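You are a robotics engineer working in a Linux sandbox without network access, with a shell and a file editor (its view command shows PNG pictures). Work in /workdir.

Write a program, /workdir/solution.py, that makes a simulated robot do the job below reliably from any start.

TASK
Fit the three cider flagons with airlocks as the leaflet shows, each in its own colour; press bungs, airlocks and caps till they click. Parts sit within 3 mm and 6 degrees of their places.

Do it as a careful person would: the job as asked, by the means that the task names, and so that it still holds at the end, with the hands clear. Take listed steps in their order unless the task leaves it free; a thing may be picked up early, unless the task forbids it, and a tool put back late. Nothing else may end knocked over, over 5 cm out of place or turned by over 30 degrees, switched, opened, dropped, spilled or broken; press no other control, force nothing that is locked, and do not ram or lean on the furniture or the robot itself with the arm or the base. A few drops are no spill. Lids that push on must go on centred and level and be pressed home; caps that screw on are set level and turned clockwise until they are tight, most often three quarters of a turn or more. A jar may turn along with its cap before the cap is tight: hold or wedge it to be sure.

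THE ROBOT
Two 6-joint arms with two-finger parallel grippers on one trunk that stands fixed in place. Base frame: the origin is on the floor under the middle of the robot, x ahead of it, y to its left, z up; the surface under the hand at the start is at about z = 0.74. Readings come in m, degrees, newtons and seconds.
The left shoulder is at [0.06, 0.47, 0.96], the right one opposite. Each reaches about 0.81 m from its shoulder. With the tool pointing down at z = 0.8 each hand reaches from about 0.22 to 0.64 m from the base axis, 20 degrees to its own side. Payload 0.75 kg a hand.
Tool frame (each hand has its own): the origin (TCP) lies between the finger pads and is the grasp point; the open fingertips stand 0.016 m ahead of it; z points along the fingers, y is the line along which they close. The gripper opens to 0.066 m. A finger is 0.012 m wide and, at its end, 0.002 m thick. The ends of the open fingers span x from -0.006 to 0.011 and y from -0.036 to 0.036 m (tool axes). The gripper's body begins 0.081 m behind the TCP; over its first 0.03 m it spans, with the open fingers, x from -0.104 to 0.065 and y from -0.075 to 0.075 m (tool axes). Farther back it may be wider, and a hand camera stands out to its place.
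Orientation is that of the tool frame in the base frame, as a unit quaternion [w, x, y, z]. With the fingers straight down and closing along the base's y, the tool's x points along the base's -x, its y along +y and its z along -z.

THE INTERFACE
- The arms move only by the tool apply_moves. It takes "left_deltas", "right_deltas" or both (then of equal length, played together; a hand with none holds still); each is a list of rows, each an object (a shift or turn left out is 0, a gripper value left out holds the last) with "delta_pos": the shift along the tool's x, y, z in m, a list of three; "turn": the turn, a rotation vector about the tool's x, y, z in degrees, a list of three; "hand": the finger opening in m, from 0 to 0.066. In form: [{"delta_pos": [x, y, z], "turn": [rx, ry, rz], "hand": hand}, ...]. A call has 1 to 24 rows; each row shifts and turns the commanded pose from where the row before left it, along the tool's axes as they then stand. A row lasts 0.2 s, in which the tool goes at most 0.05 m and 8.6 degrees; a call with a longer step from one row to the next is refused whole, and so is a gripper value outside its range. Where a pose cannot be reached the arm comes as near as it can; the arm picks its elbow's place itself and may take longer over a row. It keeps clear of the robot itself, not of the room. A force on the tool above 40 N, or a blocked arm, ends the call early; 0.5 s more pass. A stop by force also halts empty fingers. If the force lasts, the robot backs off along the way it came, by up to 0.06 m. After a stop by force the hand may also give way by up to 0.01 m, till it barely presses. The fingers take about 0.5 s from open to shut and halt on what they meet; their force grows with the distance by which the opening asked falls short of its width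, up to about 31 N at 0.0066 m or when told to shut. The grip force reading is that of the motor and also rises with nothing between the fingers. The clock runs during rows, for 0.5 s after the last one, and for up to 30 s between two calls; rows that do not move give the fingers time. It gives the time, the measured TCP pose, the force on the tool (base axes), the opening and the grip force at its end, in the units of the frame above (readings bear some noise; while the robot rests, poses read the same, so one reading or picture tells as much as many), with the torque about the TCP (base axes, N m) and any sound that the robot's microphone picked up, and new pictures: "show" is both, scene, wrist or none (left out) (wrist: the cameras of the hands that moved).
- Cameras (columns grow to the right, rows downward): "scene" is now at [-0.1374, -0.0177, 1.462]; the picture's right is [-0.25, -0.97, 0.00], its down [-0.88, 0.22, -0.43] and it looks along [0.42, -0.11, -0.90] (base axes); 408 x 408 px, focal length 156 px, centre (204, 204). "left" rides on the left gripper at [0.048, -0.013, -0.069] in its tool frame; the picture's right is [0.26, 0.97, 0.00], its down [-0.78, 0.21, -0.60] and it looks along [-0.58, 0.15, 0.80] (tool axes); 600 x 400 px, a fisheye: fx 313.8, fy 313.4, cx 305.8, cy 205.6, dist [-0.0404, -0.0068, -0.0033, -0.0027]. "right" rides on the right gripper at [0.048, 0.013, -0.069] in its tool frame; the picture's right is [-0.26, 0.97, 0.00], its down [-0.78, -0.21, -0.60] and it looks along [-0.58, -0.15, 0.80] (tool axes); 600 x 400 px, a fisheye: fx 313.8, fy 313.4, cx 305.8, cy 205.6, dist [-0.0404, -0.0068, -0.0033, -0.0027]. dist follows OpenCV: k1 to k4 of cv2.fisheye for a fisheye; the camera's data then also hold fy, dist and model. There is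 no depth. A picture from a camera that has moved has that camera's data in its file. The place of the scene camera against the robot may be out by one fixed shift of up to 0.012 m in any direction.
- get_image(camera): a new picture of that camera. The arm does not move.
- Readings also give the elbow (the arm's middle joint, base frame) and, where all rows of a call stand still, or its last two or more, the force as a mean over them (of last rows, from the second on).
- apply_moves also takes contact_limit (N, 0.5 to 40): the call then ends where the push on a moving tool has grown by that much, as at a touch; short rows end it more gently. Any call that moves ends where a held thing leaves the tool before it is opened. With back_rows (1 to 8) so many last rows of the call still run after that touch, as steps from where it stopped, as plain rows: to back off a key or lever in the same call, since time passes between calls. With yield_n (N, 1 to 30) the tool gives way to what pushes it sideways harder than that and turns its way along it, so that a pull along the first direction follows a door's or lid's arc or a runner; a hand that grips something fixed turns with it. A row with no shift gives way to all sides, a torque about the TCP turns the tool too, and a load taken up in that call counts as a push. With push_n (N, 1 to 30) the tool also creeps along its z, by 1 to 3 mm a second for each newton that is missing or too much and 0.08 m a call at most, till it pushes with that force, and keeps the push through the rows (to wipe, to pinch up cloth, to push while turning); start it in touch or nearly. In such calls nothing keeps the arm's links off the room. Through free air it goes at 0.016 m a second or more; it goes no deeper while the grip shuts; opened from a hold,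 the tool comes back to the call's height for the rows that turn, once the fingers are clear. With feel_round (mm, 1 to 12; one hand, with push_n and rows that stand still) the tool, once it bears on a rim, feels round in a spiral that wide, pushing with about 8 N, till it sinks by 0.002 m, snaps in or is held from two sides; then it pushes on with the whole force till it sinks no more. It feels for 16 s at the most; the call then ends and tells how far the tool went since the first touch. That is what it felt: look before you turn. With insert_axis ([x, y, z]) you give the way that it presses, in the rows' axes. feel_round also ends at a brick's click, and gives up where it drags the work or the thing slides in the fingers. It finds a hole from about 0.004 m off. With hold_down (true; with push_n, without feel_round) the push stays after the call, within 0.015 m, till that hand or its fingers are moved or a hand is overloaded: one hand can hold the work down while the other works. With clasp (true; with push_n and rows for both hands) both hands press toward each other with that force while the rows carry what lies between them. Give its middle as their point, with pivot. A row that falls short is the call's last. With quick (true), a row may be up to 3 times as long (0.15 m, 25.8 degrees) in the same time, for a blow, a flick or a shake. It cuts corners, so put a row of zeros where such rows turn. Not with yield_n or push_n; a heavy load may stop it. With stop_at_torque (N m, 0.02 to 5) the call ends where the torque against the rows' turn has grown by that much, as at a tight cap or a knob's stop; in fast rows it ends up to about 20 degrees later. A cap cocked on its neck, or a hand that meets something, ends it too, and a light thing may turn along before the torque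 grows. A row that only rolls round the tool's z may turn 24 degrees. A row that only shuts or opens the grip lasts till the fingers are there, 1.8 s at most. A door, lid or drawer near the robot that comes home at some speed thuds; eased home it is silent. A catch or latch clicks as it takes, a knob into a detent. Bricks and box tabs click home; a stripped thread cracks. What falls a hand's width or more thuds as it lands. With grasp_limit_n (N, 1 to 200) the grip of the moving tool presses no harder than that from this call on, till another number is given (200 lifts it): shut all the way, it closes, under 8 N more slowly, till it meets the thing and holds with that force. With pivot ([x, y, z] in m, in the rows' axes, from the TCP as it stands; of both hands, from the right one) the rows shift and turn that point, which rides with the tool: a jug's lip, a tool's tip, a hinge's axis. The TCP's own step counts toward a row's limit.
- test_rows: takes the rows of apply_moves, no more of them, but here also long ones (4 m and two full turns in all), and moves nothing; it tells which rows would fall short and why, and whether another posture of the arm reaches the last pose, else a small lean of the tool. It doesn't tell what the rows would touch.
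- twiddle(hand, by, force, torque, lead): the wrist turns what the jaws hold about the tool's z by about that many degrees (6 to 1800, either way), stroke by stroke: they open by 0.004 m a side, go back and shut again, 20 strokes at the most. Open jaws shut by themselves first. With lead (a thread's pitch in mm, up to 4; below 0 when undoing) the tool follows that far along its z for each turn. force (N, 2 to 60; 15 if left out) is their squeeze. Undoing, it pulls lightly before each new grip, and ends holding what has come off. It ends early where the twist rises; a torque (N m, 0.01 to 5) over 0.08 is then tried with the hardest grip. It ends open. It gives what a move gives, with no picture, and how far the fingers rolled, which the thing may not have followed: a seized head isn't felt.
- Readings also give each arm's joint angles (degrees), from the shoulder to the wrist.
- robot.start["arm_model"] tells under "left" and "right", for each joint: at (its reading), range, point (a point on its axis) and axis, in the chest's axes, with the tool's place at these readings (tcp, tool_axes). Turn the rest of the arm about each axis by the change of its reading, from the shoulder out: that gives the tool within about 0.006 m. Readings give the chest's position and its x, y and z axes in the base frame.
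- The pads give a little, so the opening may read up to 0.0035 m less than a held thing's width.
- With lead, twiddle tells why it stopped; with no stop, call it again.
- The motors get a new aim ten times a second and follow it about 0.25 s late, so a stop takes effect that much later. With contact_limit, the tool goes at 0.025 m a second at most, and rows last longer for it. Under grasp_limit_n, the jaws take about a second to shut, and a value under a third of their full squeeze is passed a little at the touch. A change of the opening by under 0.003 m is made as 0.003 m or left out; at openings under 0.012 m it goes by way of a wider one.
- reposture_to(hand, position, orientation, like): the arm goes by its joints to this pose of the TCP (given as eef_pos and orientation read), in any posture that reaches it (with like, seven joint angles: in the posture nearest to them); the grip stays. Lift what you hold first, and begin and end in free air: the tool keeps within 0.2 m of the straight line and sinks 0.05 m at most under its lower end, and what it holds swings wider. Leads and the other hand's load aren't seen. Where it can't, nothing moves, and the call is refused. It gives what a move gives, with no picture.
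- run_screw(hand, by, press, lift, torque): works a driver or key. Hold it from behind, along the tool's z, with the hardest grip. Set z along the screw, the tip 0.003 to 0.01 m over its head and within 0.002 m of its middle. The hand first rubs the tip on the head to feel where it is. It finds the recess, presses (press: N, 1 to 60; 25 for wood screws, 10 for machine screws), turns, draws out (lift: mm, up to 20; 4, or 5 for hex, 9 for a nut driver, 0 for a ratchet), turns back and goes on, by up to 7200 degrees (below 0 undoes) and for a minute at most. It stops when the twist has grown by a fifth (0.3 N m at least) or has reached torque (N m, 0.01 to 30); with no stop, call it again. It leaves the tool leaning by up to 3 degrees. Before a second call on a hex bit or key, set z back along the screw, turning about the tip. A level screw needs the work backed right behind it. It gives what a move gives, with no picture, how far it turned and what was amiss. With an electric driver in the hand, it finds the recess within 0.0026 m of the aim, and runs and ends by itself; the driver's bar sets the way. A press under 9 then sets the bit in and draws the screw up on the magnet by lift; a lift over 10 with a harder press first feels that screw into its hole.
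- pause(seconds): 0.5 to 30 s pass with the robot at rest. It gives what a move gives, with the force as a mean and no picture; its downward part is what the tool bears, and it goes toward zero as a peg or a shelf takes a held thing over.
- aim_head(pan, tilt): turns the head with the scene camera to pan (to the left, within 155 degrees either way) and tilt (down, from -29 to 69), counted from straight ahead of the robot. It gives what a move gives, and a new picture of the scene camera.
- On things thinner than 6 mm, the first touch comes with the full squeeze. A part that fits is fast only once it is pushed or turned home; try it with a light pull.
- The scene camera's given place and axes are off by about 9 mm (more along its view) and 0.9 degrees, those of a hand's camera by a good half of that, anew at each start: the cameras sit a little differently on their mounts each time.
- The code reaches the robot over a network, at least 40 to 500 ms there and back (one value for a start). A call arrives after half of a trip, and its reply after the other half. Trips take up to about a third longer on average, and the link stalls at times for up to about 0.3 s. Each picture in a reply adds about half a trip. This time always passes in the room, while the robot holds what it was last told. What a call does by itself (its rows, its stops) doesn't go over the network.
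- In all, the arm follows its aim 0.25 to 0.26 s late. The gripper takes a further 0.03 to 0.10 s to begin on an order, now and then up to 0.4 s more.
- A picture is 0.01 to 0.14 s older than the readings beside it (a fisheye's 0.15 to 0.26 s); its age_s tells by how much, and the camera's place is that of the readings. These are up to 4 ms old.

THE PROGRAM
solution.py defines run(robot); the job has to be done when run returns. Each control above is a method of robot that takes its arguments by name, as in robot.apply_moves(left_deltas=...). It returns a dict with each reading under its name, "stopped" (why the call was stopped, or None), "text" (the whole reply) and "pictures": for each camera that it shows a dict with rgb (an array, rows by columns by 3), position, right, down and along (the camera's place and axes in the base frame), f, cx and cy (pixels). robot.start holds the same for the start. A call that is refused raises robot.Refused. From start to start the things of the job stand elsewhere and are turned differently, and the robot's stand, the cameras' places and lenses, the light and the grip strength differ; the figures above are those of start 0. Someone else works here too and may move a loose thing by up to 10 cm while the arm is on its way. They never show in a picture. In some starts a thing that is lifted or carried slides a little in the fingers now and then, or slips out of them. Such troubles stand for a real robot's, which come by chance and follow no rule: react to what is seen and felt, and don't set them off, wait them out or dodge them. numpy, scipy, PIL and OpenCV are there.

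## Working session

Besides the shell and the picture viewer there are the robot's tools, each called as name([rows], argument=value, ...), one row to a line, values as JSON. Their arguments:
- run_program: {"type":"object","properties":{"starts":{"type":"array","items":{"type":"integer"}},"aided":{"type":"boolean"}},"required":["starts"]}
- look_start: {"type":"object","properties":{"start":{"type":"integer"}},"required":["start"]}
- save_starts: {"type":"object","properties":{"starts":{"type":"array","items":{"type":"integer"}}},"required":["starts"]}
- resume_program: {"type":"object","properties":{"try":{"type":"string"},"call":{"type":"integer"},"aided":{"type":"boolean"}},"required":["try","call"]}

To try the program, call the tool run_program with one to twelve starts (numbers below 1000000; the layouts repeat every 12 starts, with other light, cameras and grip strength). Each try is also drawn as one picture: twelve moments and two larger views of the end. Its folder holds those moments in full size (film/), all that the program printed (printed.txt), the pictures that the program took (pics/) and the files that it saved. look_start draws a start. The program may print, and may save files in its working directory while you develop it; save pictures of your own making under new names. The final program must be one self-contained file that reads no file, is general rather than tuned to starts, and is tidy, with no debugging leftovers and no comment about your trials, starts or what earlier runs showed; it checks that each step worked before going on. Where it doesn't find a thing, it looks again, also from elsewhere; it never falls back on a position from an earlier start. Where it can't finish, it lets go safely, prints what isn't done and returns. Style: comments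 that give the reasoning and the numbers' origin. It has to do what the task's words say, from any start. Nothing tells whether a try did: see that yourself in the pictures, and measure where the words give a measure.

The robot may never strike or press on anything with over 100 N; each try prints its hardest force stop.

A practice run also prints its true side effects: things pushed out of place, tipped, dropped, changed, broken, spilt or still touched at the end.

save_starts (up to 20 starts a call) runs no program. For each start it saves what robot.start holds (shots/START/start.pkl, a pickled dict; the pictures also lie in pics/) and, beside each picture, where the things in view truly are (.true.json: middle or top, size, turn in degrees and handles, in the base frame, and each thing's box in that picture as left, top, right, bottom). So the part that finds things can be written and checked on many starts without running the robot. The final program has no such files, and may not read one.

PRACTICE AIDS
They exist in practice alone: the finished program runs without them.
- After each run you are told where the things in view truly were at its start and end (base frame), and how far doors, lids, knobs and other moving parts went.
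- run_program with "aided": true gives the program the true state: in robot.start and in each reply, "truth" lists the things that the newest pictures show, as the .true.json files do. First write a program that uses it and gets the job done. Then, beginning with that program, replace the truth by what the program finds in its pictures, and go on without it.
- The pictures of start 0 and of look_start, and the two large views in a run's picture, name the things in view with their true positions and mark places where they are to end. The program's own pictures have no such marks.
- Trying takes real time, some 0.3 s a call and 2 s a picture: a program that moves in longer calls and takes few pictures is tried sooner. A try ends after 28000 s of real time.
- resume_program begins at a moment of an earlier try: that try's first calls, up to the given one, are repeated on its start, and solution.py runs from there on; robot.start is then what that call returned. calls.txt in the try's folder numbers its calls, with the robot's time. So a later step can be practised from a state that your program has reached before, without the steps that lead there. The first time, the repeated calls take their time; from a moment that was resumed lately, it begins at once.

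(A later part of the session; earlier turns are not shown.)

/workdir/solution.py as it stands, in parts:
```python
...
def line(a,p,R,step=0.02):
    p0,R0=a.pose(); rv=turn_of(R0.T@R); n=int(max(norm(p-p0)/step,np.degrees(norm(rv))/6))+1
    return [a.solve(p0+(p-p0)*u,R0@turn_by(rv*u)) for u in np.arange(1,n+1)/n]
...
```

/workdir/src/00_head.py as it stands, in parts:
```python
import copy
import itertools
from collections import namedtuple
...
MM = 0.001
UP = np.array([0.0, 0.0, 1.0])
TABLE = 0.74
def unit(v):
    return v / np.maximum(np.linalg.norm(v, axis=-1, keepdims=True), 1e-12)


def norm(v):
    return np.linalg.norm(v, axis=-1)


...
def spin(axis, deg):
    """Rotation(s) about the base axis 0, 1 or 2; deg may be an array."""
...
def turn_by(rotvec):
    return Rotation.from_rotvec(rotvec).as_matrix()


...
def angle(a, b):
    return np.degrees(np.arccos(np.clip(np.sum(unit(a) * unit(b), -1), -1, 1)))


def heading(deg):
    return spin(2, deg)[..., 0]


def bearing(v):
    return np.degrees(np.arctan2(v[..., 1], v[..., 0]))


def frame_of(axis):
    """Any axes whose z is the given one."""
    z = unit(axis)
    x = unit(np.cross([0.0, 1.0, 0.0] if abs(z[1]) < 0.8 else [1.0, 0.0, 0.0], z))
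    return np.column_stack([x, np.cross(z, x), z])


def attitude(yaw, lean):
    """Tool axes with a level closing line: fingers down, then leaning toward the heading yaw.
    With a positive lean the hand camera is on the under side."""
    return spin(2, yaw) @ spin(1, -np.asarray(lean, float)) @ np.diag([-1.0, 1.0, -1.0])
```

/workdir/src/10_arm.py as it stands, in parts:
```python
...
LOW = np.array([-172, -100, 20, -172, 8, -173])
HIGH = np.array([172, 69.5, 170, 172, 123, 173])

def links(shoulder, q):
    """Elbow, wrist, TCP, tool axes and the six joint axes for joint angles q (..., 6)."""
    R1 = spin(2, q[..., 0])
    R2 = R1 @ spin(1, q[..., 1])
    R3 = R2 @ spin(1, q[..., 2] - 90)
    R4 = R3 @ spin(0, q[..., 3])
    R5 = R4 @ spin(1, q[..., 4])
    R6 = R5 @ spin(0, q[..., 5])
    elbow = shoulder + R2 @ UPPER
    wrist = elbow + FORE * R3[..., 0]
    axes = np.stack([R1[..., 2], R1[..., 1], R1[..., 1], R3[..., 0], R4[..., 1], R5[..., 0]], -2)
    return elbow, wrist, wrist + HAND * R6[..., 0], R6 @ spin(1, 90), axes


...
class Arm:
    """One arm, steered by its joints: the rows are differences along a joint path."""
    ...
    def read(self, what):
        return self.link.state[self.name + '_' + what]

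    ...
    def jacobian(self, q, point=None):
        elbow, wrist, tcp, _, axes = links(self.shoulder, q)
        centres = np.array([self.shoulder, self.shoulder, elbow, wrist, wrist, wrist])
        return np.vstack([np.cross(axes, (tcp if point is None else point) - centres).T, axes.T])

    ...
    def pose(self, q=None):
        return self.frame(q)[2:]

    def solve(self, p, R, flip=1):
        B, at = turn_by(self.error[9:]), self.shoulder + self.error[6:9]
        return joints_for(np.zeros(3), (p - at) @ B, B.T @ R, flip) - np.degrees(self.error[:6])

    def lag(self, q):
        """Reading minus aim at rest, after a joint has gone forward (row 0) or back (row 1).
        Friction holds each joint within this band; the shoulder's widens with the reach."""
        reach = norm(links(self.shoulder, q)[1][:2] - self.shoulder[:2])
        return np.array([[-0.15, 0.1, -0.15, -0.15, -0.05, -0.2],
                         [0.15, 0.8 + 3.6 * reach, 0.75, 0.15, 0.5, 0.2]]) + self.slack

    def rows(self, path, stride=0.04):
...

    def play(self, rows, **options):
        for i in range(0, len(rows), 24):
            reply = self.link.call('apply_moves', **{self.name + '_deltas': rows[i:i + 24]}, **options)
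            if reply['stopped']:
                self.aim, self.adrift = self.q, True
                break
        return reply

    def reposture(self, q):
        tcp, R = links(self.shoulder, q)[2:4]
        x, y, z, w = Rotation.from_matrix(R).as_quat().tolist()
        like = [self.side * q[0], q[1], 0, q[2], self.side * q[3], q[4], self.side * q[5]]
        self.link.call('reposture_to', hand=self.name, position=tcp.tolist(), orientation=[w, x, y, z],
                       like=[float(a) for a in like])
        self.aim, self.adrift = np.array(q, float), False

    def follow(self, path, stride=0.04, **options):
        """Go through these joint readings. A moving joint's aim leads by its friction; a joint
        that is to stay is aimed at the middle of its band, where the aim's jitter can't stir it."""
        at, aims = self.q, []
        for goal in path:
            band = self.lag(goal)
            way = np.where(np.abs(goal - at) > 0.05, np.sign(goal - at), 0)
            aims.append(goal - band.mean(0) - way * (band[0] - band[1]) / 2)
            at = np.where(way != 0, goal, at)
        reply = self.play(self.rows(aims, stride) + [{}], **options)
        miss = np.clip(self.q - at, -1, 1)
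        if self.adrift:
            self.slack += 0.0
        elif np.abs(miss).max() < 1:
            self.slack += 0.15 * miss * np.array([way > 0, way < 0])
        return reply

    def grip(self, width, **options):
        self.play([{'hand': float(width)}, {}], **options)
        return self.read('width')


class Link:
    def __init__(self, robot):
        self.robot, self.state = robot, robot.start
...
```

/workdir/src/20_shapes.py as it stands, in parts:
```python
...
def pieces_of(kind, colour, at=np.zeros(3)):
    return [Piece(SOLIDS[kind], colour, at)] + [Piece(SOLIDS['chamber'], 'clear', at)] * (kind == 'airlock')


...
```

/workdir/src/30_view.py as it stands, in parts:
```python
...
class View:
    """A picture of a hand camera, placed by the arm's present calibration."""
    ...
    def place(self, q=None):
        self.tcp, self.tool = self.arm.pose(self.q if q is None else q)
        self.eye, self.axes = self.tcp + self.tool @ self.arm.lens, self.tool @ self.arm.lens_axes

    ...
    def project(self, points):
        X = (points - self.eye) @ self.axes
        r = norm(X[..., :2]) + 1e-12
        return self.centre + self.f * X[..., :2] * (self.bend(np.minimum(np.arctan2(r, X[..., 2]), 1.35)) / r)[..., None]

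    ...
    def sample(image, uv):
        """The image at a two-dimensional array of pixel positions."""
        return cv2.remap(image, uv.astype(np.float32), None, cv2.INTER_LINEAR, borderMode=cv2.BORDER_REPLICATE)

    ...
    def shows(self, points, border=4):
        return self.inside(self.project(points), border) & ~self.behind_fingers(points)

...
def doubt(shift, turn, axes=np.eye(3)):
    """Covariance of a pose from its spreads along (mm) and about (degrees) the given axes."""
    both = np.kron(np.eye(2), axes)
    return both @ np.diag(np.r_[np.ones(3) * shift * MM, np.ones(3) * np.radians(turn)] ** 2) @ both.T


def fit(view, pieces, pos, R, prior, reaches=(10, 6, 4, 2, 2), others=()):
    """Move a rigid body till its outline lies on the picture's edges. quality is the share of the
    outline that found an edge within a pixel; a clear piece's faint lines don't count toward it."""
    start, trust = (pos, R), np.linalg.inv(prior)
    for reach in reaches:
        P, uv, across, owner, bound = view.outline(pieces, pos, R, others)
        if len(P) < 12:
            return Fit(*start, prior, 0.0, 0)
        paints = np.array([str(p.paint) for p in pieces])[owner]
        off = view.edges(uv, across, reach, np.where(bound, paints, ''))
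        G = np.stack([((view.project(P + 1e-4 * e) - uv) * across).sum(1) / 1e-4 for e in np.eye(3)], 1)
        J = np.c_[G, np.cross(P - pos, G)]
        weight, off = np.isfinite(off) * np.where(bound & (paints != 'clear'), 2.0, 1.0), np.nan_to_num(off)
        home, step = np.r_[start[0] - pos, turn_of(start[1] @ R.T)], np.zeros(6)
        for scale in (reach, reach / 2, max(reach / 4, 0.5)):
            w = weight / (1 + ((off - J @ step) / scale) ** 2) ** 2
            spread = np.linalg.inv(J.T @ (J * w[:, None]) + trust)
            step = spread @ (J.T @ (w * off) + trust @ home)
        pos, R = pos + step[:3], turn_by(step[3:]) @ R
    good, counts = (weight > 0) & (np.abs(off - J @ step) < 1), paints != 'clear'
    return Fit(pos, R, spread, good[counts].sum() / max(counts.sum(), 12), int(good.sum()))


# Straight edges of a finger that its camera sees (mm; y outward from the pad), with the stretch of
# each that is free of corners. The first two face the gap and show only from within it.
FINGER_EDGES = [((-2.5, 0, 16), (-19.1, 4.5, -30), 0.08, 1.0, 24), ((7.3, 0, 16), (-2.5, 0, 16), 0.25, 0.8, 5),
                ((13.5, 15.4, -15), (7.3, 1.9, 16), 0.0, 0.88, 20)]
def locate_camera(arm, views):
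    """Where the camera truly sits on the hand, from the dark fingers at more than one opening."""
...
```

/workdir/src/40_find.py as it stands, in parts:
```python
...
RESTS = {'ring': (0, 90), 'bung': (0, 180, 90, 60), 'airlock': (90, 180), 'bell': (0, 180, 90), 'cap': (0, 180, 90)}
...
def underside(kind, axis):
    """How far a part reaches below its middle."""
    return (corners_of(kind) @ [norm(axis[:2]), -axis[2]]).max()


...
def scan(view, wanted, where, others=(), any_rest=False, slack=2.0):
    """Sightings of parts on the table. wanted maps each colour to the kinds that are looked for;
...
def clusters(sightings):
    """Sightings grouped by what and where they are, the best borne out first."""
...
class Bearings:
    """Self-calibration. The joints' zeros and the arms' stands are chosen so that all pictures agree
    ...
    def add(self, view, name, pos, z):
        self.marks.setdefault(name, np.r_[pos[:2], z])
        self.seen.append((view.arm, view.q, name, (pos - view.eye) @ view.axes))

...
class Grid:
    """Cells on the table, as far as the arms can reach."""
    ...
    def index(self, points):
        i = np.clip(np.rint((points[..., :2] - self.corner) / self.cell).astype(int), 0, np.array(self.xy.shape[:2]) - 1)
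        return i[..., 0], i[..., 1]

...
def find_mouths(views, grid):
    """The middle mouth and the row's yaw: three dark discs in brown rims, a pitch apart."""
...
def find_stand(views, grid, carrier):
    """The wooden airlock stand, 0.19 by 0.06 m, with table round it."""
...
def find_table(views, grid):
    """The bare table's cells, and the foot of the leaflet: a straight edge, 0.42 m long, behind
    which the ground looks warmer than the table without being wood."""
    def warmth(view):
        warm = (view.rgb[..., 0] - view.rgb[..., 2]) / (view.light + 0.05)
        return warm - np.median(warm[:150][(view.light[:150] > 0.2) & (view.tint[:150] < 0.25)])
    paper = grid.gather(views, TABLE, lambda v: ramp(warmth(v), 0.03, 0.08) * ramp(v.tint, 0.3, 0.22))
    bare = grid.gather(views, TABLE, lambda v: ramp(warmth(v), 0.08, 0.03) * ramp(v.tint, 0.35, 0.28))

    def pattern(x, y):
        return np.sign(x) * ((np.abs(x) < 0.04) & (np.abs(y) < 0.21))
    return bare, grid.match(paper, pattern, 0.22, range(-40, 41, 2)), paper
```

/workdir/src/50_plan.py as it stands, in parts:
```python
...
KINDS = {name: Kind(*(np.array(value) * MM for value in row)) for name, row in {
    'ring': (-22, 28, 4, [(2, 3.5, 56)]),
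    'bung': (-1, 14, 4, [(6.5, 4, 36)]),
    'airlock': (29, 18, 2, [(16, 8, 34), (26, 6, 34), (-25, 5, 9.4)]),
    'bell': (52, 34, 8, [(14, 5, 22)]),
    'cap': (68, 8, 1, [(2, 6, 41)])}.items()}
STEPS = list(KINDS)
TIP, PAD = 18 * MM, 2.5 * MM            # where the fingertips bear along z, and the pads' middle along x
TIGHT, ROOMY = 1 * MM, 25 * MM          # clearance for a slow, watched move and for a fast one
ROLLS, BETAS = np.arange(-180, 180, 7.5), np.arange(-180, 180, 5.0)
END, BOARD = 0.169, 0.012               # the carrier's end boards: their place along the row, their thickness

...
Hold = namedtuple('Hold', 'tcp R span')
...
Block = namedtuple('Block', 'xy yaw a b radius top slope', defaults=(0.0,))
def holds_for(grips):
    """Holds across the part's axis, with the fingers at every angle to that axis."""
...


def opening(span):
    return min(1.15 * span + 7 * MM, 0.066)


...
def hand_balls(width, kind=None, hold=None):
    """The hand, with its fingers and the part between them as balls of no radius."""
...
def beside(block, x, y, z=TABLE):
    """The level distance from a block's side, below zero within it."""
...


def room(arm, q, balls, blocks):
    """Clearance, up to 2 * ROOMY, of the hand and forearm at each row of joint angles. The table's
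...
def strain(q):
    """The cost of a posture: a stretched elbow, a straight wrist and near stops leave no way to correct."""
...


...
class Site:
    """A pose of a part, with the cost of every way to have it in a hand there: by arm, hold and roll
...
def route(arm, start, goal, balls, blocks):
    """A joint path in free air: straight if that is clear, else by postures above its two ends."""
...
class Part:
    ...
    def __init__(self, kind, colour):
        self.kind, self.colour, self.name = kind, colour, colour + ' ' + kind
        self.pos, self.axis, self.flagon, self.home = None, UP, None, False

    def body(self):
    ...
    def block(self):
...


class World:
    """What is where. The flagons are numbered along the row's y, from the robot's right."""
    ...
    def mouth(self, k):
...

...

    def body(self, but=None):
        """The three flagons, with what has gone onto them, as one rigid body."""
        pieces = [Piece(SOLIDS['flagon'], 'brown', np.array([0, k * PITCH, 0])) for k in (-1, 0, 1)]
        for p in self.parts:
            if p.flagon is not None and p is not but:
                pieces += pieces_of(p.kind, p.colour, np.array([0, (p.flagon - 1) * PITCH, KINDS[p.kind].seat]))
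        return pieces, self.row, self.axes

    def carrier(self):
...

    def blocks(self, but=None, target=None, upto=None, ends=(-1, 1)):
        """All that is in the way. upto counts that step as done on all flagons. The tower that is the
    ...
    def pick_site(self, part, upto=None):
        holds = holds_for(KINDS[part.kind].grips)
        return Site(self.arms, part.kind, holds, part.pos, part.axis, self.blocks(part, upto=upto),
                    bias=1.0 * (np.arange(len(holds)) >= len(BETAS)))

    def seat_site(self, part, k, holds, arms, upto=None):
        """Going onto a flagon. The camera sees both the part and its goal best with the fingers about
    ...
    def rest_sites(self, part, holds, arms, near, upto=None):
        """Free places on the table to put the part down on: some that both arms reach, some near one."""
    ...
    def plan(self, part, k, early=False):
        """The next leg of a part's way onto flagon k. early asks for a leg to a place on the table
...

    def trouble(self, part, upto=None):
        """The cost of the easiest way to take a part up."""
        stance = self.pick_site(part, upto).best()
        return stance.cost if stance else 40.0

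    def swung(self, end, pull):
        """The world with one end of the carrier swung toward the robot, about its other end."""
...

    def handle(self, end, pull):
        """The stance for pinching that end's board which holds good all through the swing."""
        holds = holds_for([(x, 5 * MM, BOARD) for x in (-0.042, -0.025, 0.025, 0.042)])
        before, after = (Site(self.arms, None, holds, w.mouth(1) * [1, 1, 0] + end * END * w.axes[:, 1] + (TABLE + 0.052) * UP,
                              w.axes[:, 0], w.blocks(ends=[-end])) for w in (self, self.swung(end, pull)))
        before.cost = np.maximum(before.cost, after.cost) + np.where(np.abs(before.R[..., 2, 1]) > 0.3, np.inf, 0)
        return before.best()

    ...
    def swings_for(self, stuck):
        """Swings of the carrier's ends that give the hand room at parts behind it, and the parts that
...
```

```bash
cd /workdir; python - <<'E'
def sub(f,*pairs):
    s=open(f).read()
    for a,b in pairs:
        assert a in s,(f,a); s=s.replace(a,b)
    open(f,'w').write(s)
s=open('src/10_arm.py').read()
a=s.index('    def play(self')
s=s[:a]+'''    def play(self, rows, **options):
        """The rows, 24 to a call. Whatever cuts a call short also resets the commanded pose."""
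        for i in range(0, len(rows), 24):
            reply = self.link.call('apply_moves', **{self.name + '_deltas': rows[i:i + 24]}, **options)
            if reply['stopped'] or 'out of reach' in reply['text']:
                self.aim, self.adrift = self.q, True
            if reply['stopped']:
                raise Setback(reply['stopped'])
        return reply

    def sync(self):
        """Rows are relative. In free air, one absolute move to where the arm is makes its aim known."""
        if self.adrift:
            q = self.q - self.lag(self.q).mean(0)
            tcp, R = links(self.shoulder, q)[2:4]
            x, y, z, w = Rotation.from_matrix(R).as_quat().tolist()
            like = [self.side * q[0], q[1], 0, q[2], self.side * q[3], q[4], self.side * q[5]]
            with contextlib.suppress(self.link.robot.Refused):
                self.link.call('reposture_to', hand=self.name, position=tcp.tolist(), orientation=[w, x, y, z],
                               like=[float(a) for a in like])
                self.aim, self.adrift = q, False

    def follow(self, path, stride=0.04):
        """Go through these joint readings. A moving joint's aim leads by its friction; a joint
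        that is to stay is aimed at the middle of its band, where the aim's jitter can't stir it."""
        at, aims = self.q, []
        for goal in path:
            band = self.lag(goal)
            way = np.where(np.abs(goal - at) > 0.05, np.sign(goal - at), 0)
            aims.append(goal - band.mean(0) - way * (band[0] - band[1]) / 2)
            at = np.where(way != 0, goal, at)
        self.play(self.rows(aims, stride) + [{}])
        miss = self.q - at
        if not self.adrift and np.abs(miss).max() < 1:
            self.slack += 0.15 * miss * np.array([way > 0, way < 0])

    def go(self, places, R):
        """Take the TCP slowly through these places; gives by how much it misses the last."""
        path = self.solve(np.reshape(places, (-1, 3)), R)
        if not ((path >= LOW) & (path <= HIGH)).all():
            raise Setback('a place is out of reach')
        self.follow(path, 0.02)
        return self.pose()[0] - np.reshape(places, (-1, 3))[-1]

    def settle(self, places, R, within=0.8 * MM):
        """Each move ends some tenths of a millimetre off by chance, so the last is made again if need be."""
        miss = self.go(places, R)
        for _ in range(4):
            if norm(miss) > within:
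                miss = self.go(np.reshape(places, (-1, 3))[-1], R)
        return miss

    def push(self, force):
        """Add this force (N) at the TCP, by moving each joint's aim as far as its torque bends it."""
        self.play(self.rows([self.aim + GIVE * (self.jacobian(self.q)[:3].T @ force)]) + [{}, {}])

    @property
    def force(self):
        return np.array(self.link.state.get(self.name + '_mean force', self.read('ft_force')))

    def grip(self, width, limit=200):
        self.play([{'hand': float(width)}, {}], grasp_limit_n=limit)
        return self.read('width')

    def look(self):
        return View(self, self.play([{}], show='wrist')['pictures'][self.name])


class Link:
    """The robot, with its newest readings and the number of clicks heard."""

    def __init__(self, robot):
        self.robot, self.state, self.clicks = robot, robot.start, 0

    def call(self, name, **arguments):
        self.state = getattr(self.robot, name)(**arguments)
        self.clicks += any(word in str(self.state.get('heard')) for word in ('snap', 'click', 'pop'))
        return self.state
'''
s=s.replace('''

def links(shoulder''','''# Degrees that each joint gives per N m, from pressing on the table.
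GIVE = np.array([0.2, 0.22, 0.22, 0.48, 0.48, 0.48])


class Setback(Exception):
    """Something went otherwise than planned; the job goes on after a fresh look."""


def links(shoulder''')
s=s.replace("-173])\nHIGH","-173])\nHIGH").replace("173])\n# Degrees","173])\n# Degrees")
open('src/10_arm.py','w').write(s)
sub('src/00_head.py',("import copy\n","import contextlib\nimport copy\n"))
sub('src/30_view.py',("def fit(view, pieces, pos, R, prior, reaches=(10, 6, 4, 2, 2), others=()):","def fit(view, pieces, pos, R, prior, reaches=(10, 6, 4, 2, 2), others=(), nudge=np.zeros(6)):"),
("    start, trust = (pos, R), np.linalg.inv(prior)\n","    start, trust = (pos, R), np.linalg.inv(prior)\n    pos, R = pos + nudge[:3], turn_by(nudge[3:]) @ R\n"),
("\n\n# Straight edges of a finger",'''

def measure(view, body, prior, others=()):
    """The best fit from starts spread over the prior: rims a few millimetres apart look alike."""
    sizes, ways = np.linalg.eigh(prior)
    nudges = 1.3 * (ways * np.sqrt(sizes)).T
    scale = view.f[0] / norm(body[1] - view.eye)
    pixels = scale * (norm(np.cross(nudges[:, :3], unit(body[1] - view.eye))) + 0.03 * norm(nudges[:, 3:]))
    reach = np.clip(pixels.max(), 4, 10)
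    starts = [np.zeros(6), *nudges[pixels > 5], *-nudges[pixels > 5]]
    return max((fit(view, *body, prior, (reach, 0.7 * reach, 4, 2, 2), others, n) for n in starts), key=lambda f: f.quality)


# Straight edges of a finger'''))
s=open('src/40_find.py').read()
s=s.replace("range(-40, 41, 2)), paper","range(-40, 41, 2))").rstrip()+'''


def read_stripes(views, mouths):
    """Each flagon's colour, from the stripe round its label, 0.07 m above the table."""
    normals, votes = heading(np.arange(0, 360, 10)), np.zeros((3, 3))
    for view, k, z in itertools.product(views, range(3), (0.066, 0.07, 0.074)):
        points = np.r_[mouths[k][:2], TABLE + z] + 0.044 * normals
        seen = view.shows(points) & ((unit(view.eye - points) * normals).sum(1) > 0.3)
        votes[k] += [view.sample(view.paint[c], view.project(points)[None])[0] @ seen for c in COLOURS]
    order = max(itertools.permutations(range(3)), key=lambda order: votes[range(3), order].sum())
    return [COLOURS[i] for i in order]
'''
open('src/40_find.py','w').write(s)
sub('src/50_plan.py',
('''    def body(self, but=None):
        """The three flagons, with what has gone onto them, as one rigid body."""
        pieces = [Piece(SOLIDS['flagon'], 'brown', np.array([0, k * PITCH, 0])) for k in (-1, 0, 1)]
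''','''    def set_row(self, mouth, yaw, k=1):
        self.axes = spin(2, yaw)
        self.row = np.r_[mouth[:2], MOUTH] - (k - 1) * PITCH * self.axes[:, 1]

    def body(self, k=1, but=None):
        """The three flagons, with what has gone onto them, as one rigid body about mouth k."""
        pieces = [Piece(SOLIDS['flagon'], 'brown', np.array([0, (i - k) * PITCH, 0])) for i in range(3)]
'''),("(p.flagon - 1) * PITCH, KINDS[p.kind].seat]))\n        return pieces, self.row, self.axes","(p.flagon - k) * PITCH, KINDS[p.kind].seat]))\n        return pieces, self.mouth(k), self.axes"),
('''        holds = holds_for(KINDS[part.kind].grips)
        return Site(self.arms, part.kind, holds, part.pos, part.axis, self.blocks(part, upto=upto),
                    bias=1.0 * (np.arange(len(holds)) >= len(BETAS)))
''','''        """Taking a part up, from the table or from a flagon on which it has come to sit wrongly."""
        holds = holds_for(KINDS[part.kind].grips)
        under = next((k for k in range(3) if norm((part.pos - self.mouth(k))[:2]) < 0.03), None)
        return Site(self.arms, part.kind, holds, part.pos, part.axis, self.blocks(part, under, upto),
                    0.0 if under is None else KINDS[part.kind].meets + 0.01, 1.0 * (np.arange(len(holds)) >= len(BETAS)))

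    def press_site(self, part):
        """Standing on a part's top with the fingertips, on their lower edge where the hand leans."""
        top, width = PRESS[part.kind]
        leans = np.array([-40, -30, -20, -10, 10, 15, 20, 25, 30, 40, 50])
        holds = [Hold(top * UP - attitude(0, lean) @ [FINGER[0, 1 + (lean > 0)], 0, TIP], attitude(0, lean), width) for lean in leans]
        return Site(self.arms, None, holds, self.seat(part.flagon, part.kind), UP, self.blocks(target=part.flagon),
                    0.01, ((leans - 12) / 22) ** 2)
'''),
("STEPS = list(KINDS)\n","""STEPS = list(KINDS)
# What has to click is pressed from above, as it slides in the fingers first: the height of its top
# over its middle, and the fingers' opening, which for a bung straddles the hole.
PRESS = {'bung': (13 * MM, 20 * MM), 'airlock': (31 * MM, 0.0), 'cap': (11.5 * MM, 14 * MM)}
"""),
("(x, 5 * MM, BOARD) for x","(x, 5 * MM, BOARD + 6 * MM) for x"),
("""    def trouble(self""",'''    def vantages(self, point):
        """Arms and postures that have this point 0.24 m away, in the part of the picture above the fingers."""
        for arm in sorted(self.arms, key=lambda a: norm(a.shoulder - point)):
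            for twist in (0, 70, -70):
                R = attitude(bearing(point - arm.shoulder) + twist, [0, 10, -15, 20, 30, 40])
                q = arm.solve(point - R @ (arm.lens + 0.24 * heading(105)[[0, 2, 1]]), R)
                good = (strain(q) < 4) & (room(arm, q, hand_balls(0.066), self.blocks()) > ROOMY)
                if good.any():
                    yield arm, q[good.argmax()]

    def trouble(self'''))
E
cat > src/60_job.py <<'E'


# ---------------------------------------------------------------- the job
# Postures from which a hand camera sees the table: turn toward the middle, distance from the
# shoulder, height, lean and twist of the hand. The first is also where an idle arm waits.
OUTLOOKS = ((-30, 0.32, 1.12, -10, 0), (15, 0.33, 1.12, -10, 0), (55, 0.36, 1.12, -10, -20), (45, 0.5, 1.08, 10, 0),
            (28, 0.5, 1.08, 0, 80), (15, 0.5, 1.08, 10, 0), (0, 0.46, 1.08, 0, -80), (-15, 0.5, 1.08, 10, 0))
HARD = 8.0      # a grip that costs more than this has under 5 mm of room


class Impasse(Exception):
    """The job can't go on."""


def outlook(arm, turn, radius, z, lean, twist):
    return arm.solve(np.r_[arm.shoulder[:2], z] + radius * heading(arm.side * turn), attitude(arm.side * (turn + twist), lean))


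def swing_to(a, b):
    """The shortest rotation that takes direction a to direction b."""
    return turn_by(unit(np.cross(a, b)) * np.radians(angle(a, b)))


class Job:
    def __init__(self, robot):
        self.link = Link(robot)
        self.arms = [Arm(self.link, name) for name in ('right', 'left')]
        self.world, self.grid = World(self.arms), Grid(0.004)
        self.arm = None                 # the arm that is out
        self.part = self.hold = None    # what it holds, and how
        self.stance = None              # where it has left free air
        self.row_at_start = None

    # ---- moving
    def travel(self, arm, goal):
        self.back_out()
        if self.arm not in (None, arm):
            self.travel(self.arm, outlook(self.arm, *OUTLOOKS[0]))
        self.arm = arm
        for _ in range(2):
            arm.sync()
            balls = hand_balls(arm.read('width'), self.part and self.part.kind, self.hold)
            path = route(arm, arm.q, goal, balls, self.world.blocks(self.part))
            if path is None:
                raise Setback('there is no free way')
            arm.follow(path)
            if np.abs(arm.q - goal).max() < 2.5:
                return
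            arm.adrift = True
        raise Setback('the arm did not get there')

    def arrive(self, stance, width=None):
        """Go to the outer end of a stance's way."""
        self.travel(stance.arm, stance.arm.solve(stance.tcp + stance.way[-1], stance.R))
        if width is not None:
            stance.arm.grip(width)
        self.stance = stance

    def back_out(self):
        """Leave by the way that the hand came."""
        stance, self.stance = self.stance, None
        if stance:
            places = stance.tcp + stance.way
            places = places[norm(places - stance.arm.pose()[0]).argmin() + 1:]
            path = stance.arm.solve(places, stance.R)
            path = path[np.isfinite(path).all(1)].clip(LOW, HIGH)
            if len(path):
                stance.arm.follow(path, 0.02)

    def move_stance(self, old, new, turn):
        """Keep the stance as it stood to a thing that is at new, not at old, and turned."""
        s = self.stance
        self.stance = s._replace(tcp=new + turn @ (s.tcp - old), R=turn @ s.R, way=s.way @ turn.T)
        return self.stance

    def let_go(self, width):
        """The arm is soft: it would spring through what it leans on, so its push is taken off first."""
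        self.arm.follow([self.arm.q])
        self.arm.grip(width)
        self.part = self.hold = None

    # ---- looking
    def survey(self):
        """Calibrate cameras and arms on what is on the table, then find all of it."""
        world, views = self.world, []
        for arm in sorted(self.arms, key=lambda a: abs(a.pose()[0][1])):
            arm.sync()
            arm.follow([outlook(arm, *OUTLOOKS[0])])
        for arm in self.arms:
            own = []
            for i, posture in enumerate(OUTLOOKS):
                arm.follow([outlook(arm, *posture)])
                own.append(arm.look())
                if i == 1:
                    arm.grip(0.03)
                    own.append(arm.look())
                    arm.grip(0.066)
            arm.follow([outlook(arm, *OUTLOOKS[0])])
            locate_camera(arm, own)
            views += own
        bearings = Bearings(self.arms)
        for view in views:
            for s in scan(view, dict.fromkeys(COLOURS, ('ring', 'bung', 'cap')), lambda p: 0.12 < p[0] < 0.9, slack=15):
                if s.score > 0.6:
                    bearings.add(view, s[:2], s.pos, TABLE + underside(s.kind, UP))
        if bearings.seen:
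            bearings.solve((30, 15, 8, 4, 2, 2), 1)
        for view in views:
            view.place()
        if not self.place_row(views):
            raise Impasse('the flagons are not to be seen')
        self.row_at_start = world.row, world.axes
        world.colours = read_stripes(views, [world.mouth(k) for k in range(3)])
        cells = self.grid.xy.reshape(-1, 2).T
        middle, yaw, score = find_stand(views, self.grid, beside(world.carrier(), *cells).reshape(self.grid.xy.shape[:2]) < 0.016)
        world.fixtures += [Block(middle, yaw, 0.03, 0.095, 0, TABLE + 0.026)] * (score > 0.5)
        bare, (foot, yaw, score) = find_table(views, self.grid)
        # The leaflet is a tent 0.42 m wide, 0.193 m deep and 0.265 m high.
        world.fixtures += [Block(foot + 0.0965 * heading(yaw)[:2], yaw, 0.0965, 0.21, 0, TABLE + 0.265, 0.0965 / 0.265)] * (score > 0.3)
        self.take_stock(views, False)
        covered = np.minimum.reduce([beside(b, *cells) for b in world.blocks()[2:]]).reshape(bare.shape) < 0.025
        top = cv2.morphologyEx(np.uint8((bare > 0.6) | covered), cv2.MORPH_CLOSE, np.ones((5, 5)))
        top = cv2.distanceTransform(top, cv2.DIST_L2, 3) * self.grid.cell
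        world.bare = lambda xy: top[self.grid.index(xy)] > 0.05
        self.search()

    def place_row(self, views):
        middle, yaw, score = find_mouths(views, self.grid)
        if score > 0.4:
            self.world.set_row(middle, yaw)
            found = max((measure(v, self.world.body(), doubt(3, [0.5, 0.5, 1.5])) for v in views), key=lambda f: f.count)
            self.world.set_row(found.pos, bearing(found.R[:, 0]))
        return score > 0.4

    def look_around(self, points):
        """Pictures of these points from all sides, then of the whole table."""
        postures = [p for point in points for p in self.world.vantages(point)]
        for arm, q in postures + [(arm, outlook(arm, *o)) for arm in self.arms for o in OUTLOOKS]:
            with contextlib.suppress(Setback):
                self.travel(arm, q)
                if self.part is None and arm.read('width') < 0.06:
                    arm.grip(0.066)
                yield arm.look()

    def find_row(self):
        views = []
        for view in self.look_around([self.world.row]):
            views.append(view)
            if len(views) > 1 and self.place_row(views):
                return
        raise Impasse('the flagons are not to be seen')

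    def take_stock(self, views, any_rest):
        """Place the parts that are missing, by what these pictures show that is not accounted for."""
        world, wanted = self.world, {}
        for part in world.parts:
            if part.flagon is None:
                wanted.setdefault(part.colour, set()).add(part.kind)
        solid = world.fixtures + [world.carrier()]

        def where(pos):
            return 0.12 < pos[0] < 0.9 and min(beside(b, *pos[:2, None])[0] for b in solid) > -0.005
        found = [s for v in views for s in scan(v, {c: sorted(k) for c, k in wanted.items()}, where, [world.body()], any_rest, 3)]
        for s, *_ in clusters(found):
            lost = [p for p in world.parts if (p.kind, p.colour) == s[:2] and p.pos is None]
            if lost and all(beside(p.block(), *s.pos[:2, None])[0] > 0.008 for p in world.loose()):
                lost[0].put(s.pos, s.axis)

    def search(self):
        """Look for missing parts: first where they were last, then everywhere."""
        def lost():
            return [p for p in self.world.parts if p.pos is None]
        if lost():
            for view in self.look_around([p.last for p in lost() if p.last is not None]):
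                self.take_stock([view], True)
                if not lost():
                    return
            raise Impasse('not to be found: ' + ', '.join(p.name for p in lost()))

    def see_loose(self, view, part):
        """A part near where it was last seen, as it lies to this camera."""
        others = [self.world.body(but=part)] + [p.body() for p in self.world.loose(part) if norm(p.pos - part.pos) < 0.08]
        body, lying = part.body(), abs(part.axis[2]) < 0.95
        found = measure(view, body, doubt([4, 4, 3], [2, 2, 6 if lying else 1]), others)
        if found.quality < 0.6:
            near = scan(view, {part.colour: [part.kind]}, lambda p: norm(p - part.pos) < 0.13, others[:1], True, 3)
            near = [s for s in near if all(norm(s.pos - p.pos) > 0.02 for p in self.world.loose(part))]
            if not near:
                part.lose()
                raise Setback('the %s is not where it was' % part.name)
            best = max(near, key=lambda s: s.score)
            found = measure(view, (body[0], best.pos, frame_of(best.axis)), doubt(2, 2), others)
        return found

    def see_row(self, view, k, but=None, known=None, others=()):
        """Flagon k as it stands to this camera; known is what a picture from close by has given."""
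        pieces, pos, R = self.world.body(k, but)
        if known:
            found = measure(view, (pieces, known.pos, known.R), known.spread + doubt(1.0, 0.3), others)
        else:
            found = measure(view, (pieces, pos, R), doubt(4, [0.7, 0.7, 1.2]), others)
        if found.quality > 0.35:
            self.world.set_row(found.pos, bearing(found.R[:, 0]), k)
        elif not known:
            self.find_row()
            raise Setback('the flagons were not where they had been')
        return found if found.quality > 0.35 else known

    def see_held(self, view, others=()):
        """Measure the hold: between the pads a part can slide, and turn about the closing line."""
        part, hold = self.part, self.hold
        if abs(view.width - hold.span + 2 * MM) > 0.2 * hold.span + 3 * MM:
            raise Setback('the %s is not in the fingers' % part.name)
        R = view.tool @ hold.R.T
        body = pieces_of(part.kind, part.colour), view.tcp - R @ hold.tcp, R
        found = measure(view, body, doubt([3, 0.8, 3], [1.5, 6, 1.5], view.tool), others)
        if found.quality < 0.6:
            found = max(found, measure(view, body, doubt([7, 1, 7], [3, 20, 3], view.tool), others), key=lambda f: f.quality)
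        if found.quality > 0.35:
            self.hold = Hold(found.R.T @ (view.tcp - found.pos), found.R.T @ view.tool, hold.span)
            return body[0], found.pos, found.R
        return body

    # ---- handling
    def take(self, part, stance):
        arm, old = stance.arm, (part.pos, part.axis)
        self.arrive(stance, opening(stance.hold.span))
        for i in (len(stance.way) - 1, 2):
            if i == 2:
                arm.go(stance.tcp + stance.way[:1:-1], stance.R)
            view = arm.look()
            if i == 2 or view.shows(part.pos, 15):
                found = self.see_loose(view, part)
                axis = found.R[:, 2]
                part.put(found.pos, axis)
                if norm(found.pos - old[0]) > 0.012 or angle(axis, old[1]) > 15:
                    raise Setback('the %s has been moved' % part.name)
                stance, old = self.move_stance(old[0], found.pos, swing_to(old[1], part.axis)), (found.pos, part.axis)
        arm.settle(stance.tcp + stance.way[1], stance.R, 1.2 * MM)
        arm.settle(stance.tcp, stance.R, 1.2 * MM)
        # 20 N hold the soft parts without squashing them; the long airlock needs the full grip.
        width = arm.grip(0, 200 if part.kind == 'airlock' else 20)
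        if abs(width - stance.hold.span + 2 * MM) > 0.12 * stance.hold.span + 3 * MM:
            self.let_go(opening(stance.hold.span))
            raise Setback('the grip on the %s failed' % part.name)
        tcp, tool = arm.pose()
        R = frame_of(part.axis)
        self.part, self.hold = part, Hold(R.T @ (tcp - old[0] + tool[:, 1] * (tool[:, 1] @ (old[0] - tcp))), R.T @ tool, stance.hold.span)
        self.back_out()
        self.see_held(arm.look())

    def put_down(self, site=None):
        """Set the held part on the table: at the given site, or else wherever it can go."""
        world, part, arm = self.world, self.part, self.arm
        if site:
            site = Site([arm], part.kind, [self.hold], site.pos, site.axis, world.blocks(part))
        if not site or not site.best():
            sites = [s for s in world.rest_sites(part, [self.hold], [arm], arm.pose()[0]) if s.best()]
            if not sites:
                raise Impasse('there is no place to put the %s down' % part.name)
            site = min(sites, key=lambda s: s.best().cost + 3 * (part.kind != 'airlock' and s.axis[2] < 0.5))
        stance = site.best()
        self.arrive(stance)
        # The table's height is known to some 2 mm here; the arm is soft enough for that.
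        arm.go(stance.tcp + stance.way[:0:-1], stance.R)
        arm.go(stance.tcp, stance.R)
        part.put(site.pos, site.axis)
        self.let_go(opening(self.hold.span))
        self.back_out()

    def insert(self, k):
        """Lower the held part onto flagon k and let go of it there. False if this hold won't do."""
        part, arm, size = self.part, self.arm, KINDS[self.part.kind]
        stance = self.world.seat_site(part, k, [self.hold], [arm]).best()
        if stance is None:
            return False
        self.arrive(stance)
        row, clicks = None, self.link.clicks

        def sight():
            """Where the part is from its seat, in the flagon's axes, and its tilt."""
            nonlocal row
            view = arm.look()
            held = self.see_held(view, [self.world.body(k, part)])
            row = self.see_row(view, k, part, row, [held])
            if angle(self.hold.R[2], stance.hold.R[2]) > 12:
                raise Setback('the %s has turned in the fingers' % part.name)
            return row.R.T @ (held[1] - row.pos) - size.seat * UP, angle(held[2][:, 2], row.R[:, 2])

        def aim():
            R = swing_to(stance.R @ self.hold.R[2], row.R[:, 2]) @ stance.R
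            tcp = row.pos + (size.seat + size.release) * row.R[:, 2] + R @ self.hold.R.T @ self.hold.tcp
            self.stance = stance._replace(tcp=tcp, R=R)
            return tcp - size.release * row.R[:, 2], R

        sight()
        home, R = aim()
        arm.go(self.stance.tcp + [w for w in stance.way[::-1] if w[2] >= size.meets - size.release + 0.011], R)
        for _ in range(3):
            arm.settle(home + (size.meets + 5 * MM) * row.R[:, 2], R, 1.2 * MM)
            off = sight()[0]
            home, R = aim()
            if norm(off[:2]) < 2.5 * MM:
                break
        arm.settle(home + (size.meets + 2 * MM) * row.R[:, 2], R, 0.7 * MM)
        inside = (size.meets + size.release) / 2
        for height in [h for h in size.meets - np.array([2, 6, 11]) * MM if h > size.release + MM] + [size.release]:
            short = arm.go(home + height * row.R[:, 2], R)[2]
            if self.link.clicks > clicks or (short > 2.5 * MM and arm.force[2] > 8):
                break
        if self.link.clicks == clicks:
            off, tilt = sight()
            if off[2] > inside or norm(off[:2]) > 5 * MM or tilt > 12:
                raise Setback('the %s did not go in' % part.name)
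        part.flagon, part.pos, part.axis = k, self.world.seat(k, part.kind), UP
        self.let_go(opening(self.hold.span))
        self.back_out()
        part.clicked = self.link.clicks > clicks
        return True

    def see_fitted(self, view, part):
        """The flagon, and how far the part on it is from home and from upright."""
        row = self.see_row(view, part.flagon, part, others=[part.body()])
        pieces, home = pieces_of(part.kind, part.colour), row.pos + KINDS[part.kind].seat * row.R[:, 2]
        others = [(self.world.body(part.flagon, part)[0], row.pos, row.R)]
        found = measure(view, (pieces, home, row.R), doubt(1.5, 2), others)
        if found.quality < 0.55:
            wide = measure(view, (pieces, home + KINDS[part.kind].meets / 3 * UP, row.R), doubt([4, 4, 8], 12), others)
            found = wide if wide.quality > found.quality + 0.1 else found
        return row, found, row.R.T @ (found.pos - home), angle(found.R[:, 2], row.R[:, 2])

    def press_home(self, part):
        """Check a part that has been put on, and press it till it clicks if it is of that kind."""
        if part.kind not in PRESS or part.clicked:
            view = self.arm.look()
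        else:
            stance = self.world.press_site(part).best()
            if stance is None:
                raise Impasse('the %s is out of reach for pressing' % part.name)
            self.arrive(stance, stance.hold.span)
            view = self.arm.look()
        seat = self.world.seat(part.flagon, part.kind)
        row, found, off, tilt = self.see_fitted(view, part)
        if found.quality < 0.3 and not part.clicked:
            part.lose()
            raise Setback('the %s is not on its flagon' % part.name)
        loose = part.kind in PRESS and not part.clicked
        if not part.clicked and (norm(off[:2]) > (5 if loose else 3.5) * MM or off[2] > (9 if loose else 5) * MM or tilt > (15 if loose else 8)):
            part.flagon, part.pos, part.axis = None, found.pos, found.R[:, 2]
            raise Setback('the %s sits wrongly' % part.name)
        if loose:
            arm, clicks = self.arm, self.link.clicks
            stance = self.move_stance(seat, row.pos + KINDS[part.kind].seat * row.R[:, 2], np.eye(3))
            arm.go(stance.tcp + stance.way[:0:-1], stance.R)
            arm.settle(stance.tcp + (max(off[2], 0) + 4 * MM) * UP, stance.R, 1.2 * MM)
            arm.go(stance.tcp - MM * UP, stance.R)
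            easy = arm.aim
            # Bungs click at about 20 N, caps at 8; the robot's own stop is at a reading of 40.
            for _ in range(16):
                if self.link.clicks > clicks or arm.force[2] > 31 or norm(arm.force[:2]) > 20:
                    break
                arm.push(-3.5 * UP)
            arm.play(arm.rows([easy], 0.01))
            self.back_out()
            part.clicked = self.link.clicks > clicks
            if not part.clicked:
                raise Setback('the %s did not click' % part.name)
        part.home = True

    def swing(self, end, pull):
        """Slide one end of the carrier by its board. It takes about 10 N; pulled at a neck, it would tip."""
        world = self.world
        stance = world.handle(end, pull)
        if stance is None:
            raise Setback("the carrier's end is out of reach")
        arm, old = stance.arm, world.row
        self.arrive(stance, opening(stance.hold.span))
        arm.go(stance.tcp + stance.way[:0:-1], stance.R)
        arm.settle(stance.tcp, stance.R, 2 * MM)
        if abs(arm.grip(0) - BOARD) > 4 * MM:
            self.let_go(opening(stance.hold.span))
            self.find_row()
            raise Setback('the grip on the carrier failed')
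        start, axes, done = arm.pose()[0], world.axes, 0.0
        try:
            for lead in np.arange(0.01, abs(pull) + 0.03, 0.01):
                there = world.swung(end, np.sign(pull) * lead)
                turn = there.axes @ axes.T
                arm.go(there.row + turn @ (stance.tcp - old), turn @ stance.R)
                done = (start - arm.pose()[0]) @ axes[:, 0]
                if abs(done) > abs(pull) - 0.005:
                    break
        finally:
            there = world.swung(end, done)
            self.move_stance(old, there.row, there.axes @ axes.T)
            self.stance = self.stance._replace(tcp=arm.pose()[0])
            world.row, world.axes = there.row, there.axes
            self.let_go(opening(stance.hold.span))
        self.find_row()

    # ---- the order of things
    def persist(self, what, act, tries=8):
        """Repeat act till it says that it is done."""
        for _ in range(tries):
            try:
                if act():
                    return
            except Setback as why:
                print('%s: %s' % (what, why))
                self.recover()
        raise Impasse(what + ' failed')

    def recover(self):
        arm, part = self.arm, self.part
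        if part and abs(arm.read('width') - self.hold.span + 2 * MM) > 0.2 * self.hold.span + 3 * MM:
            part.pos = np.r_[arm.pose()[0][:2], TABLE]
            part.lose()
            self.let_go(0.04 if self.stance else 0.066)
        with contextlib.suppress(Setback):
            self.back_out()

    def flagon_for(self, part):
        if part.colour in COLOURS:
            return self.world.colours.index(part.colour)
        taken = [p.flagon for p in self.world.parts if p.kind == part.kind]
        return next(k for k in (1, 0, 2) if k not in taken)

    def stage(self, part):
        """Move a part, before its turn, to where it will be easy to take."""
        def act():
            leg = None
            if self.part is None:
                self.search()
                leg = self.world.plan(part, self.flagon_for(part), True)
                if leg is None:
                    return True
                self.take(part, leg.take)
            self.put_down(leg and leg.site)
            return True
        self.persist('moving the ' + part.name, act)

    def make_room(self, stuck):
        """Fetch parts that the hand can't get at, with the carrier slid forward for the while."""
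        world = self.world
        for _ in range(3):
            swings, clear = world.swings_for(stuck)
            ahead = world
            for swing in swings:
                ahead = ahead.swung(*swing)
                world.kept += [world.carrier(), ahead.carrier()]
            for part in clear:
                self.stage(part)
            for swing in swings:
                self.persist('sliding the carrier', lambda: self.swing(*swing) or True, 3)
            for part in sorted(stuck, key=world.trouble):
                self.stage(part)
            stuck = [p for p in stuck if world.trouble(p) > HARD]
            if not stuck:
                break
            for part in [p for p in world.loose() if p not in stuck and norm(p.pos - stuck[0].pos) < 0.1]:
                self.stage(part)
        self.restore()
        world.kept = []

    def restore(self):
        """Slide the carrier back to within 2 cm at both ends."""
        def act():
            world, (row, axes) = self.world, self.row_at_start
            out = {end: (row - world.row + end * END * (axes - world.axes)[:, 1]) @ axes[:, 0] for end in (-1, 1)}
            end = max(out, key=lambda e: abs(out[e]))
            if abs(out[end]) < 0.02:
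                return True
            self.swing(end, -out[end])
        self.persist('putting the carrier back', act, 6)

    def prepare(self, kind):
        """Before the towers grow by this step, fetch what they would put out of reach."""
        world = self.world
        costs = {p: (world.trouble(p), world.trouble(p, kind)) for p in world.loose()}
        stuck = [p for p, (now, _) in costs.items() if now > HARD]
        if stuck:
            self.make_room(stuck)
        for part, (now, later) in costs.items():
            if part not in stuck and later > now + 4:
                self.stage(part)

    def mount(self, part):
        world, tried = self.world, 0

        def act():
            nonlocal tried
            if part.flagon is None:
                k, leg = self.flagon_for(part), None
                if self.part is None:
                    self.search()
                    leg, tried = world.plan(part, k), 0
                    if leg is None:
                        return self.make_room([part])
                    self.take(part, leg.take)
                    if not leg.site.rise:
                        return self.put_down(leg.site)
                tried += 1
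                if tried > 4 or not self.insert(k):
                    return self.put_down()
            self.press_home(part)
            return True
        self.persist('fitting the ' + part.name, act, 16)

    def work(self):
        self.survey()
        for kind in STEPS:
            self.prepare(kind)
            # The middle flagon comes first, while neither neighbour has grown.
            for k in (1, 0, 2):
                fitting = [p for p in self.world.loose() if p.kind == kind and self.flagon_for(p) == k]
                self.mount(min(fitting, key=lambda p: norm(p.pos - self.world.mouth(k))))

    def leave(self):
        """End with empty hands, clear of everything."""
        with contextlib.suppress(Setback, Impasse):
            self.recover()
            if self.part:
                self.put_down()
        with contextlib.suppress(Setback, Impasse):
            if self.row_at_start:
                self.restore()
        with contextlib.suppress(Setback):
            if self.arm:
                self.travel(self.arm, outlook(self.arm, *OUTLOOKS[0]))


def run(robot):
    job = Job(robot)
    try:
        job.work()
    except (Impasse, Setback, robot.Refused) as why:
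        print('stopped:', why)
    job.leave()
    undone = [p.name for p in job.world.parts if not p.home]
    print('not done: ' + ', '.join(undone) if undone else 'all three airlocks are fitted')
E
python - <<'E'
s=open('/workdir/src/50_plan.py').read()
s=s.replace('''        self.pos, self.axis, self.flagon, self.home = None, UP, None, False
''','''        self.pos, self.last, self.axis, self.flagon, self.clicked, self.home = None, None, UP, None, False, False

    def put(self, pos, axis):
        """On the table, a part is at one of its rests. A ring is the same either way up."""
        if pos[2] < TABLE + 0.05:
            tilt = min(RESTS[self.kind], key=lambda t: abs(t - angle(axis, UP)))
            axis = spin(2, bearing(axis) * (tilt % 180 != 0)) @ spin(1, tilt) @ UP
            pos = np.r_[pos[:2], TABLE + underside(self.kind, axis)]
        self.pos, self.axis = pos, axis

    def lose(self):
        self.last, self.pos, self.flagon = self.pos, None, None
''').replace(" A ring is the same either way up.","")
open('/workdir/src/50_plan.py','w').write(s)
E
cat > dev/hook.py <<'E'


# ---- development hooks (not part of the final program)
import pickle, time, traceback, builtins
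np.set_printoptions(precision=1, suppress=True, linewidth=220)
_LOG = open('log.txt', 'w'); _D = dict(looks=[], fits=[], calls=[]); _N = [0]; _T0 = time.time(); _J = []
def say(*a): builtins.print(_N[0], *a, file=_LOG, flush=True)
def print(*a): say('PRINT', *a)
_call = Link.call
def call(self, name, **k):
    r = _call(self, name, **k); _N[0] += 1
    _D['calls'].append({x: v for x, v in r.items() if x not in ('pictures', 'truth', 'text') and 'chest' not in x})
    if r.get('heard') or r['stopped'] or 'out of reach' in r['text']: say('  !!', r.get('heard'), str(r['stopped'])[:90], 'REACH' * ('out of reach' in r['text']))
    return r
Link.call = call
_look = Arm.look
def look(self):
    v = _look(self); v.n = len(_D['looks']); v.truth = self.link.state.get('truth', [])
    _D['looks'].append(dict(call=_N[0], arm=self.name, q=v.q, width=v.width, truth=v.truth, cam={k: x for k, x in self.link.state['pictures'][self.name].items() if k != 'rgb'})); return v
Arm.look = look
def _true(v, name, near):
    kind = name.split()[-1]
    ts = [t for t in v.truth if t['name'].endswith(kind) and (kind == 'bell' or t['name'].startswith(name.split()[0]))]
    return min(ts, key=lambda t: norm(np.array(t['centre']) - near)) if ts else None
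_measure = measure
def measure(view, body, prior, others=()):
    f = _measure(view, body, prior, others); nm = lambda p: [k for k, s in SOLIDS.items() if s is p.solid][0]
    pk = lambda b: ([(nm(p), p.paint, p.at) for p in b[0]], b[1], b[2]); who = __import__('sys')._getframe(1).f_code.co_name
    _D['fits'].append(dict(n=view.n, who=who, body=pk(body), prior=prior, others=[pk(b) for b in others], fit=tuple(f)))
    if who != '<genexpr>':
        name = str(body[0][0].paint) + ' ' + nm(body[0][0]); t = _true(view, 'flagon carrier' if 'flagon' in name else name, f.pos); e = ''
        if t:
            c = np.array(t['centre'])
            if 'flagon' in name: c = np.r_[c[:2], MOUTH] + spin(2, t['yaw'] + 90) @ -body[0][1].at
            e = 'est-true %s ttilt %s' % ((f.pos - c) * 1000, t['tilt'])
        say('     v%d' % view.n, who, name, 'q %.2f n %d' % (f.quality, f.count), 'moved', (f.pos - body[1]) * 1000, '%.1f°' % angle(f.R[:, 2], body[2][:, 2]), e)
    return f
def _desc(s): return '%s lean %.0f roll %.0f cost %.1f q %s' % (s.arm.name, np.degrees(np.arctan2(-s.R[2, 0], -s.R[2, 2])), np.degrees(np.arcsin(s.R[2, 1])), s.cost, s.arm.solve(s.tcp, s.R).round().astype(int))
def _wrap(cls, name, text):
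    fn = getattr(cls, name)
    def w(self, *a, **k):
        say(name, text(self, *a, **k), 'clock', (self.link.state['clock'])); return fn(self, *a, **k)
    setattr(cls, name, w)
_wrap(Job, 'take', lambda j, p, s: '%s %s' % (p.name, p.pos * 1000)); _wrap(Job, 'arrive', lambda j, s, w=None: _desc(s))
_wrap(Job, 'insert', lambda j, k: k); _wrap(Job, 'press_home', lambda j, p: p.name); _wrap(Job, 'swing', lambda j, *a: a)
_wrap(Job, 'put_down', lambda j, s=None: s and s.pos * 1000); _wrap(Job, 'prepare', lambda j, k: k); _wrap(Job, 'find_row', lambda j: '')
_go = Arm.go
def go(self, p, R):
    m = _go(self, p, R); say('       go z %.1f' % (np.reshape(p, (-1, 3))[-1, 2] * 1000), 'miss', m * 1000, 'F', self.force); return m
Arm.go = go
_push = Arm.push
def push(self, f): _push(self, f); say('       push', self.pose()[0] * 1000, 'F', self.force)
Arm.push = push
_grip = Arm.grip
def grip(self, w, limit=200):
    r = _grip(self, w, limit)
    if w == 0: say('       grip %.1f' % (r * 1000), self.read('grasp_force'))
    return r
Arm.grip = grip
_init = Job.__init__
def init(self, robot): _init(self, robot); _J.append(self)
Job.__init__ = init
_survey = Job.survey
def survey(self):
    _survey(self); w = self.world
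    say('row', w.row * 1000, bearing(w.axes[:, 0]), w.colours, [(b.xy[:2] * 1000, b.yaw) for b in w.fixtures[2:]], [np.degrees(a.error[:6]) for a in self.arms], [a.lens * 1000 for a in self.arms])
Job.survey = survey
_run = run
def run(robot):
    try: _run(robot)
    except Exception: say(traceback.format_exc()); builtins.print('CRASH')
    finally:
        _D['cal'] = {a.name: (a.error, a.lens, a.lens_axes) for a in _J[0].arms}; say('real time', time.time() - _T0); pickle.dump(_D, open('d.pkl', 'wb'))
E
cat > dev/build.sh <<'E'
cd /workdir; cat src/*.py > solution.py; [ "$1" = final ] || cat dev/hook.py >> solution.py; python -c "import solution" && wc -l solution.py
E
sh dev/build.sh; df -h /workdir | tail -1
```

```text
1827 solution.py
/dev/vda        252G  2.3G   79G   3% /
```

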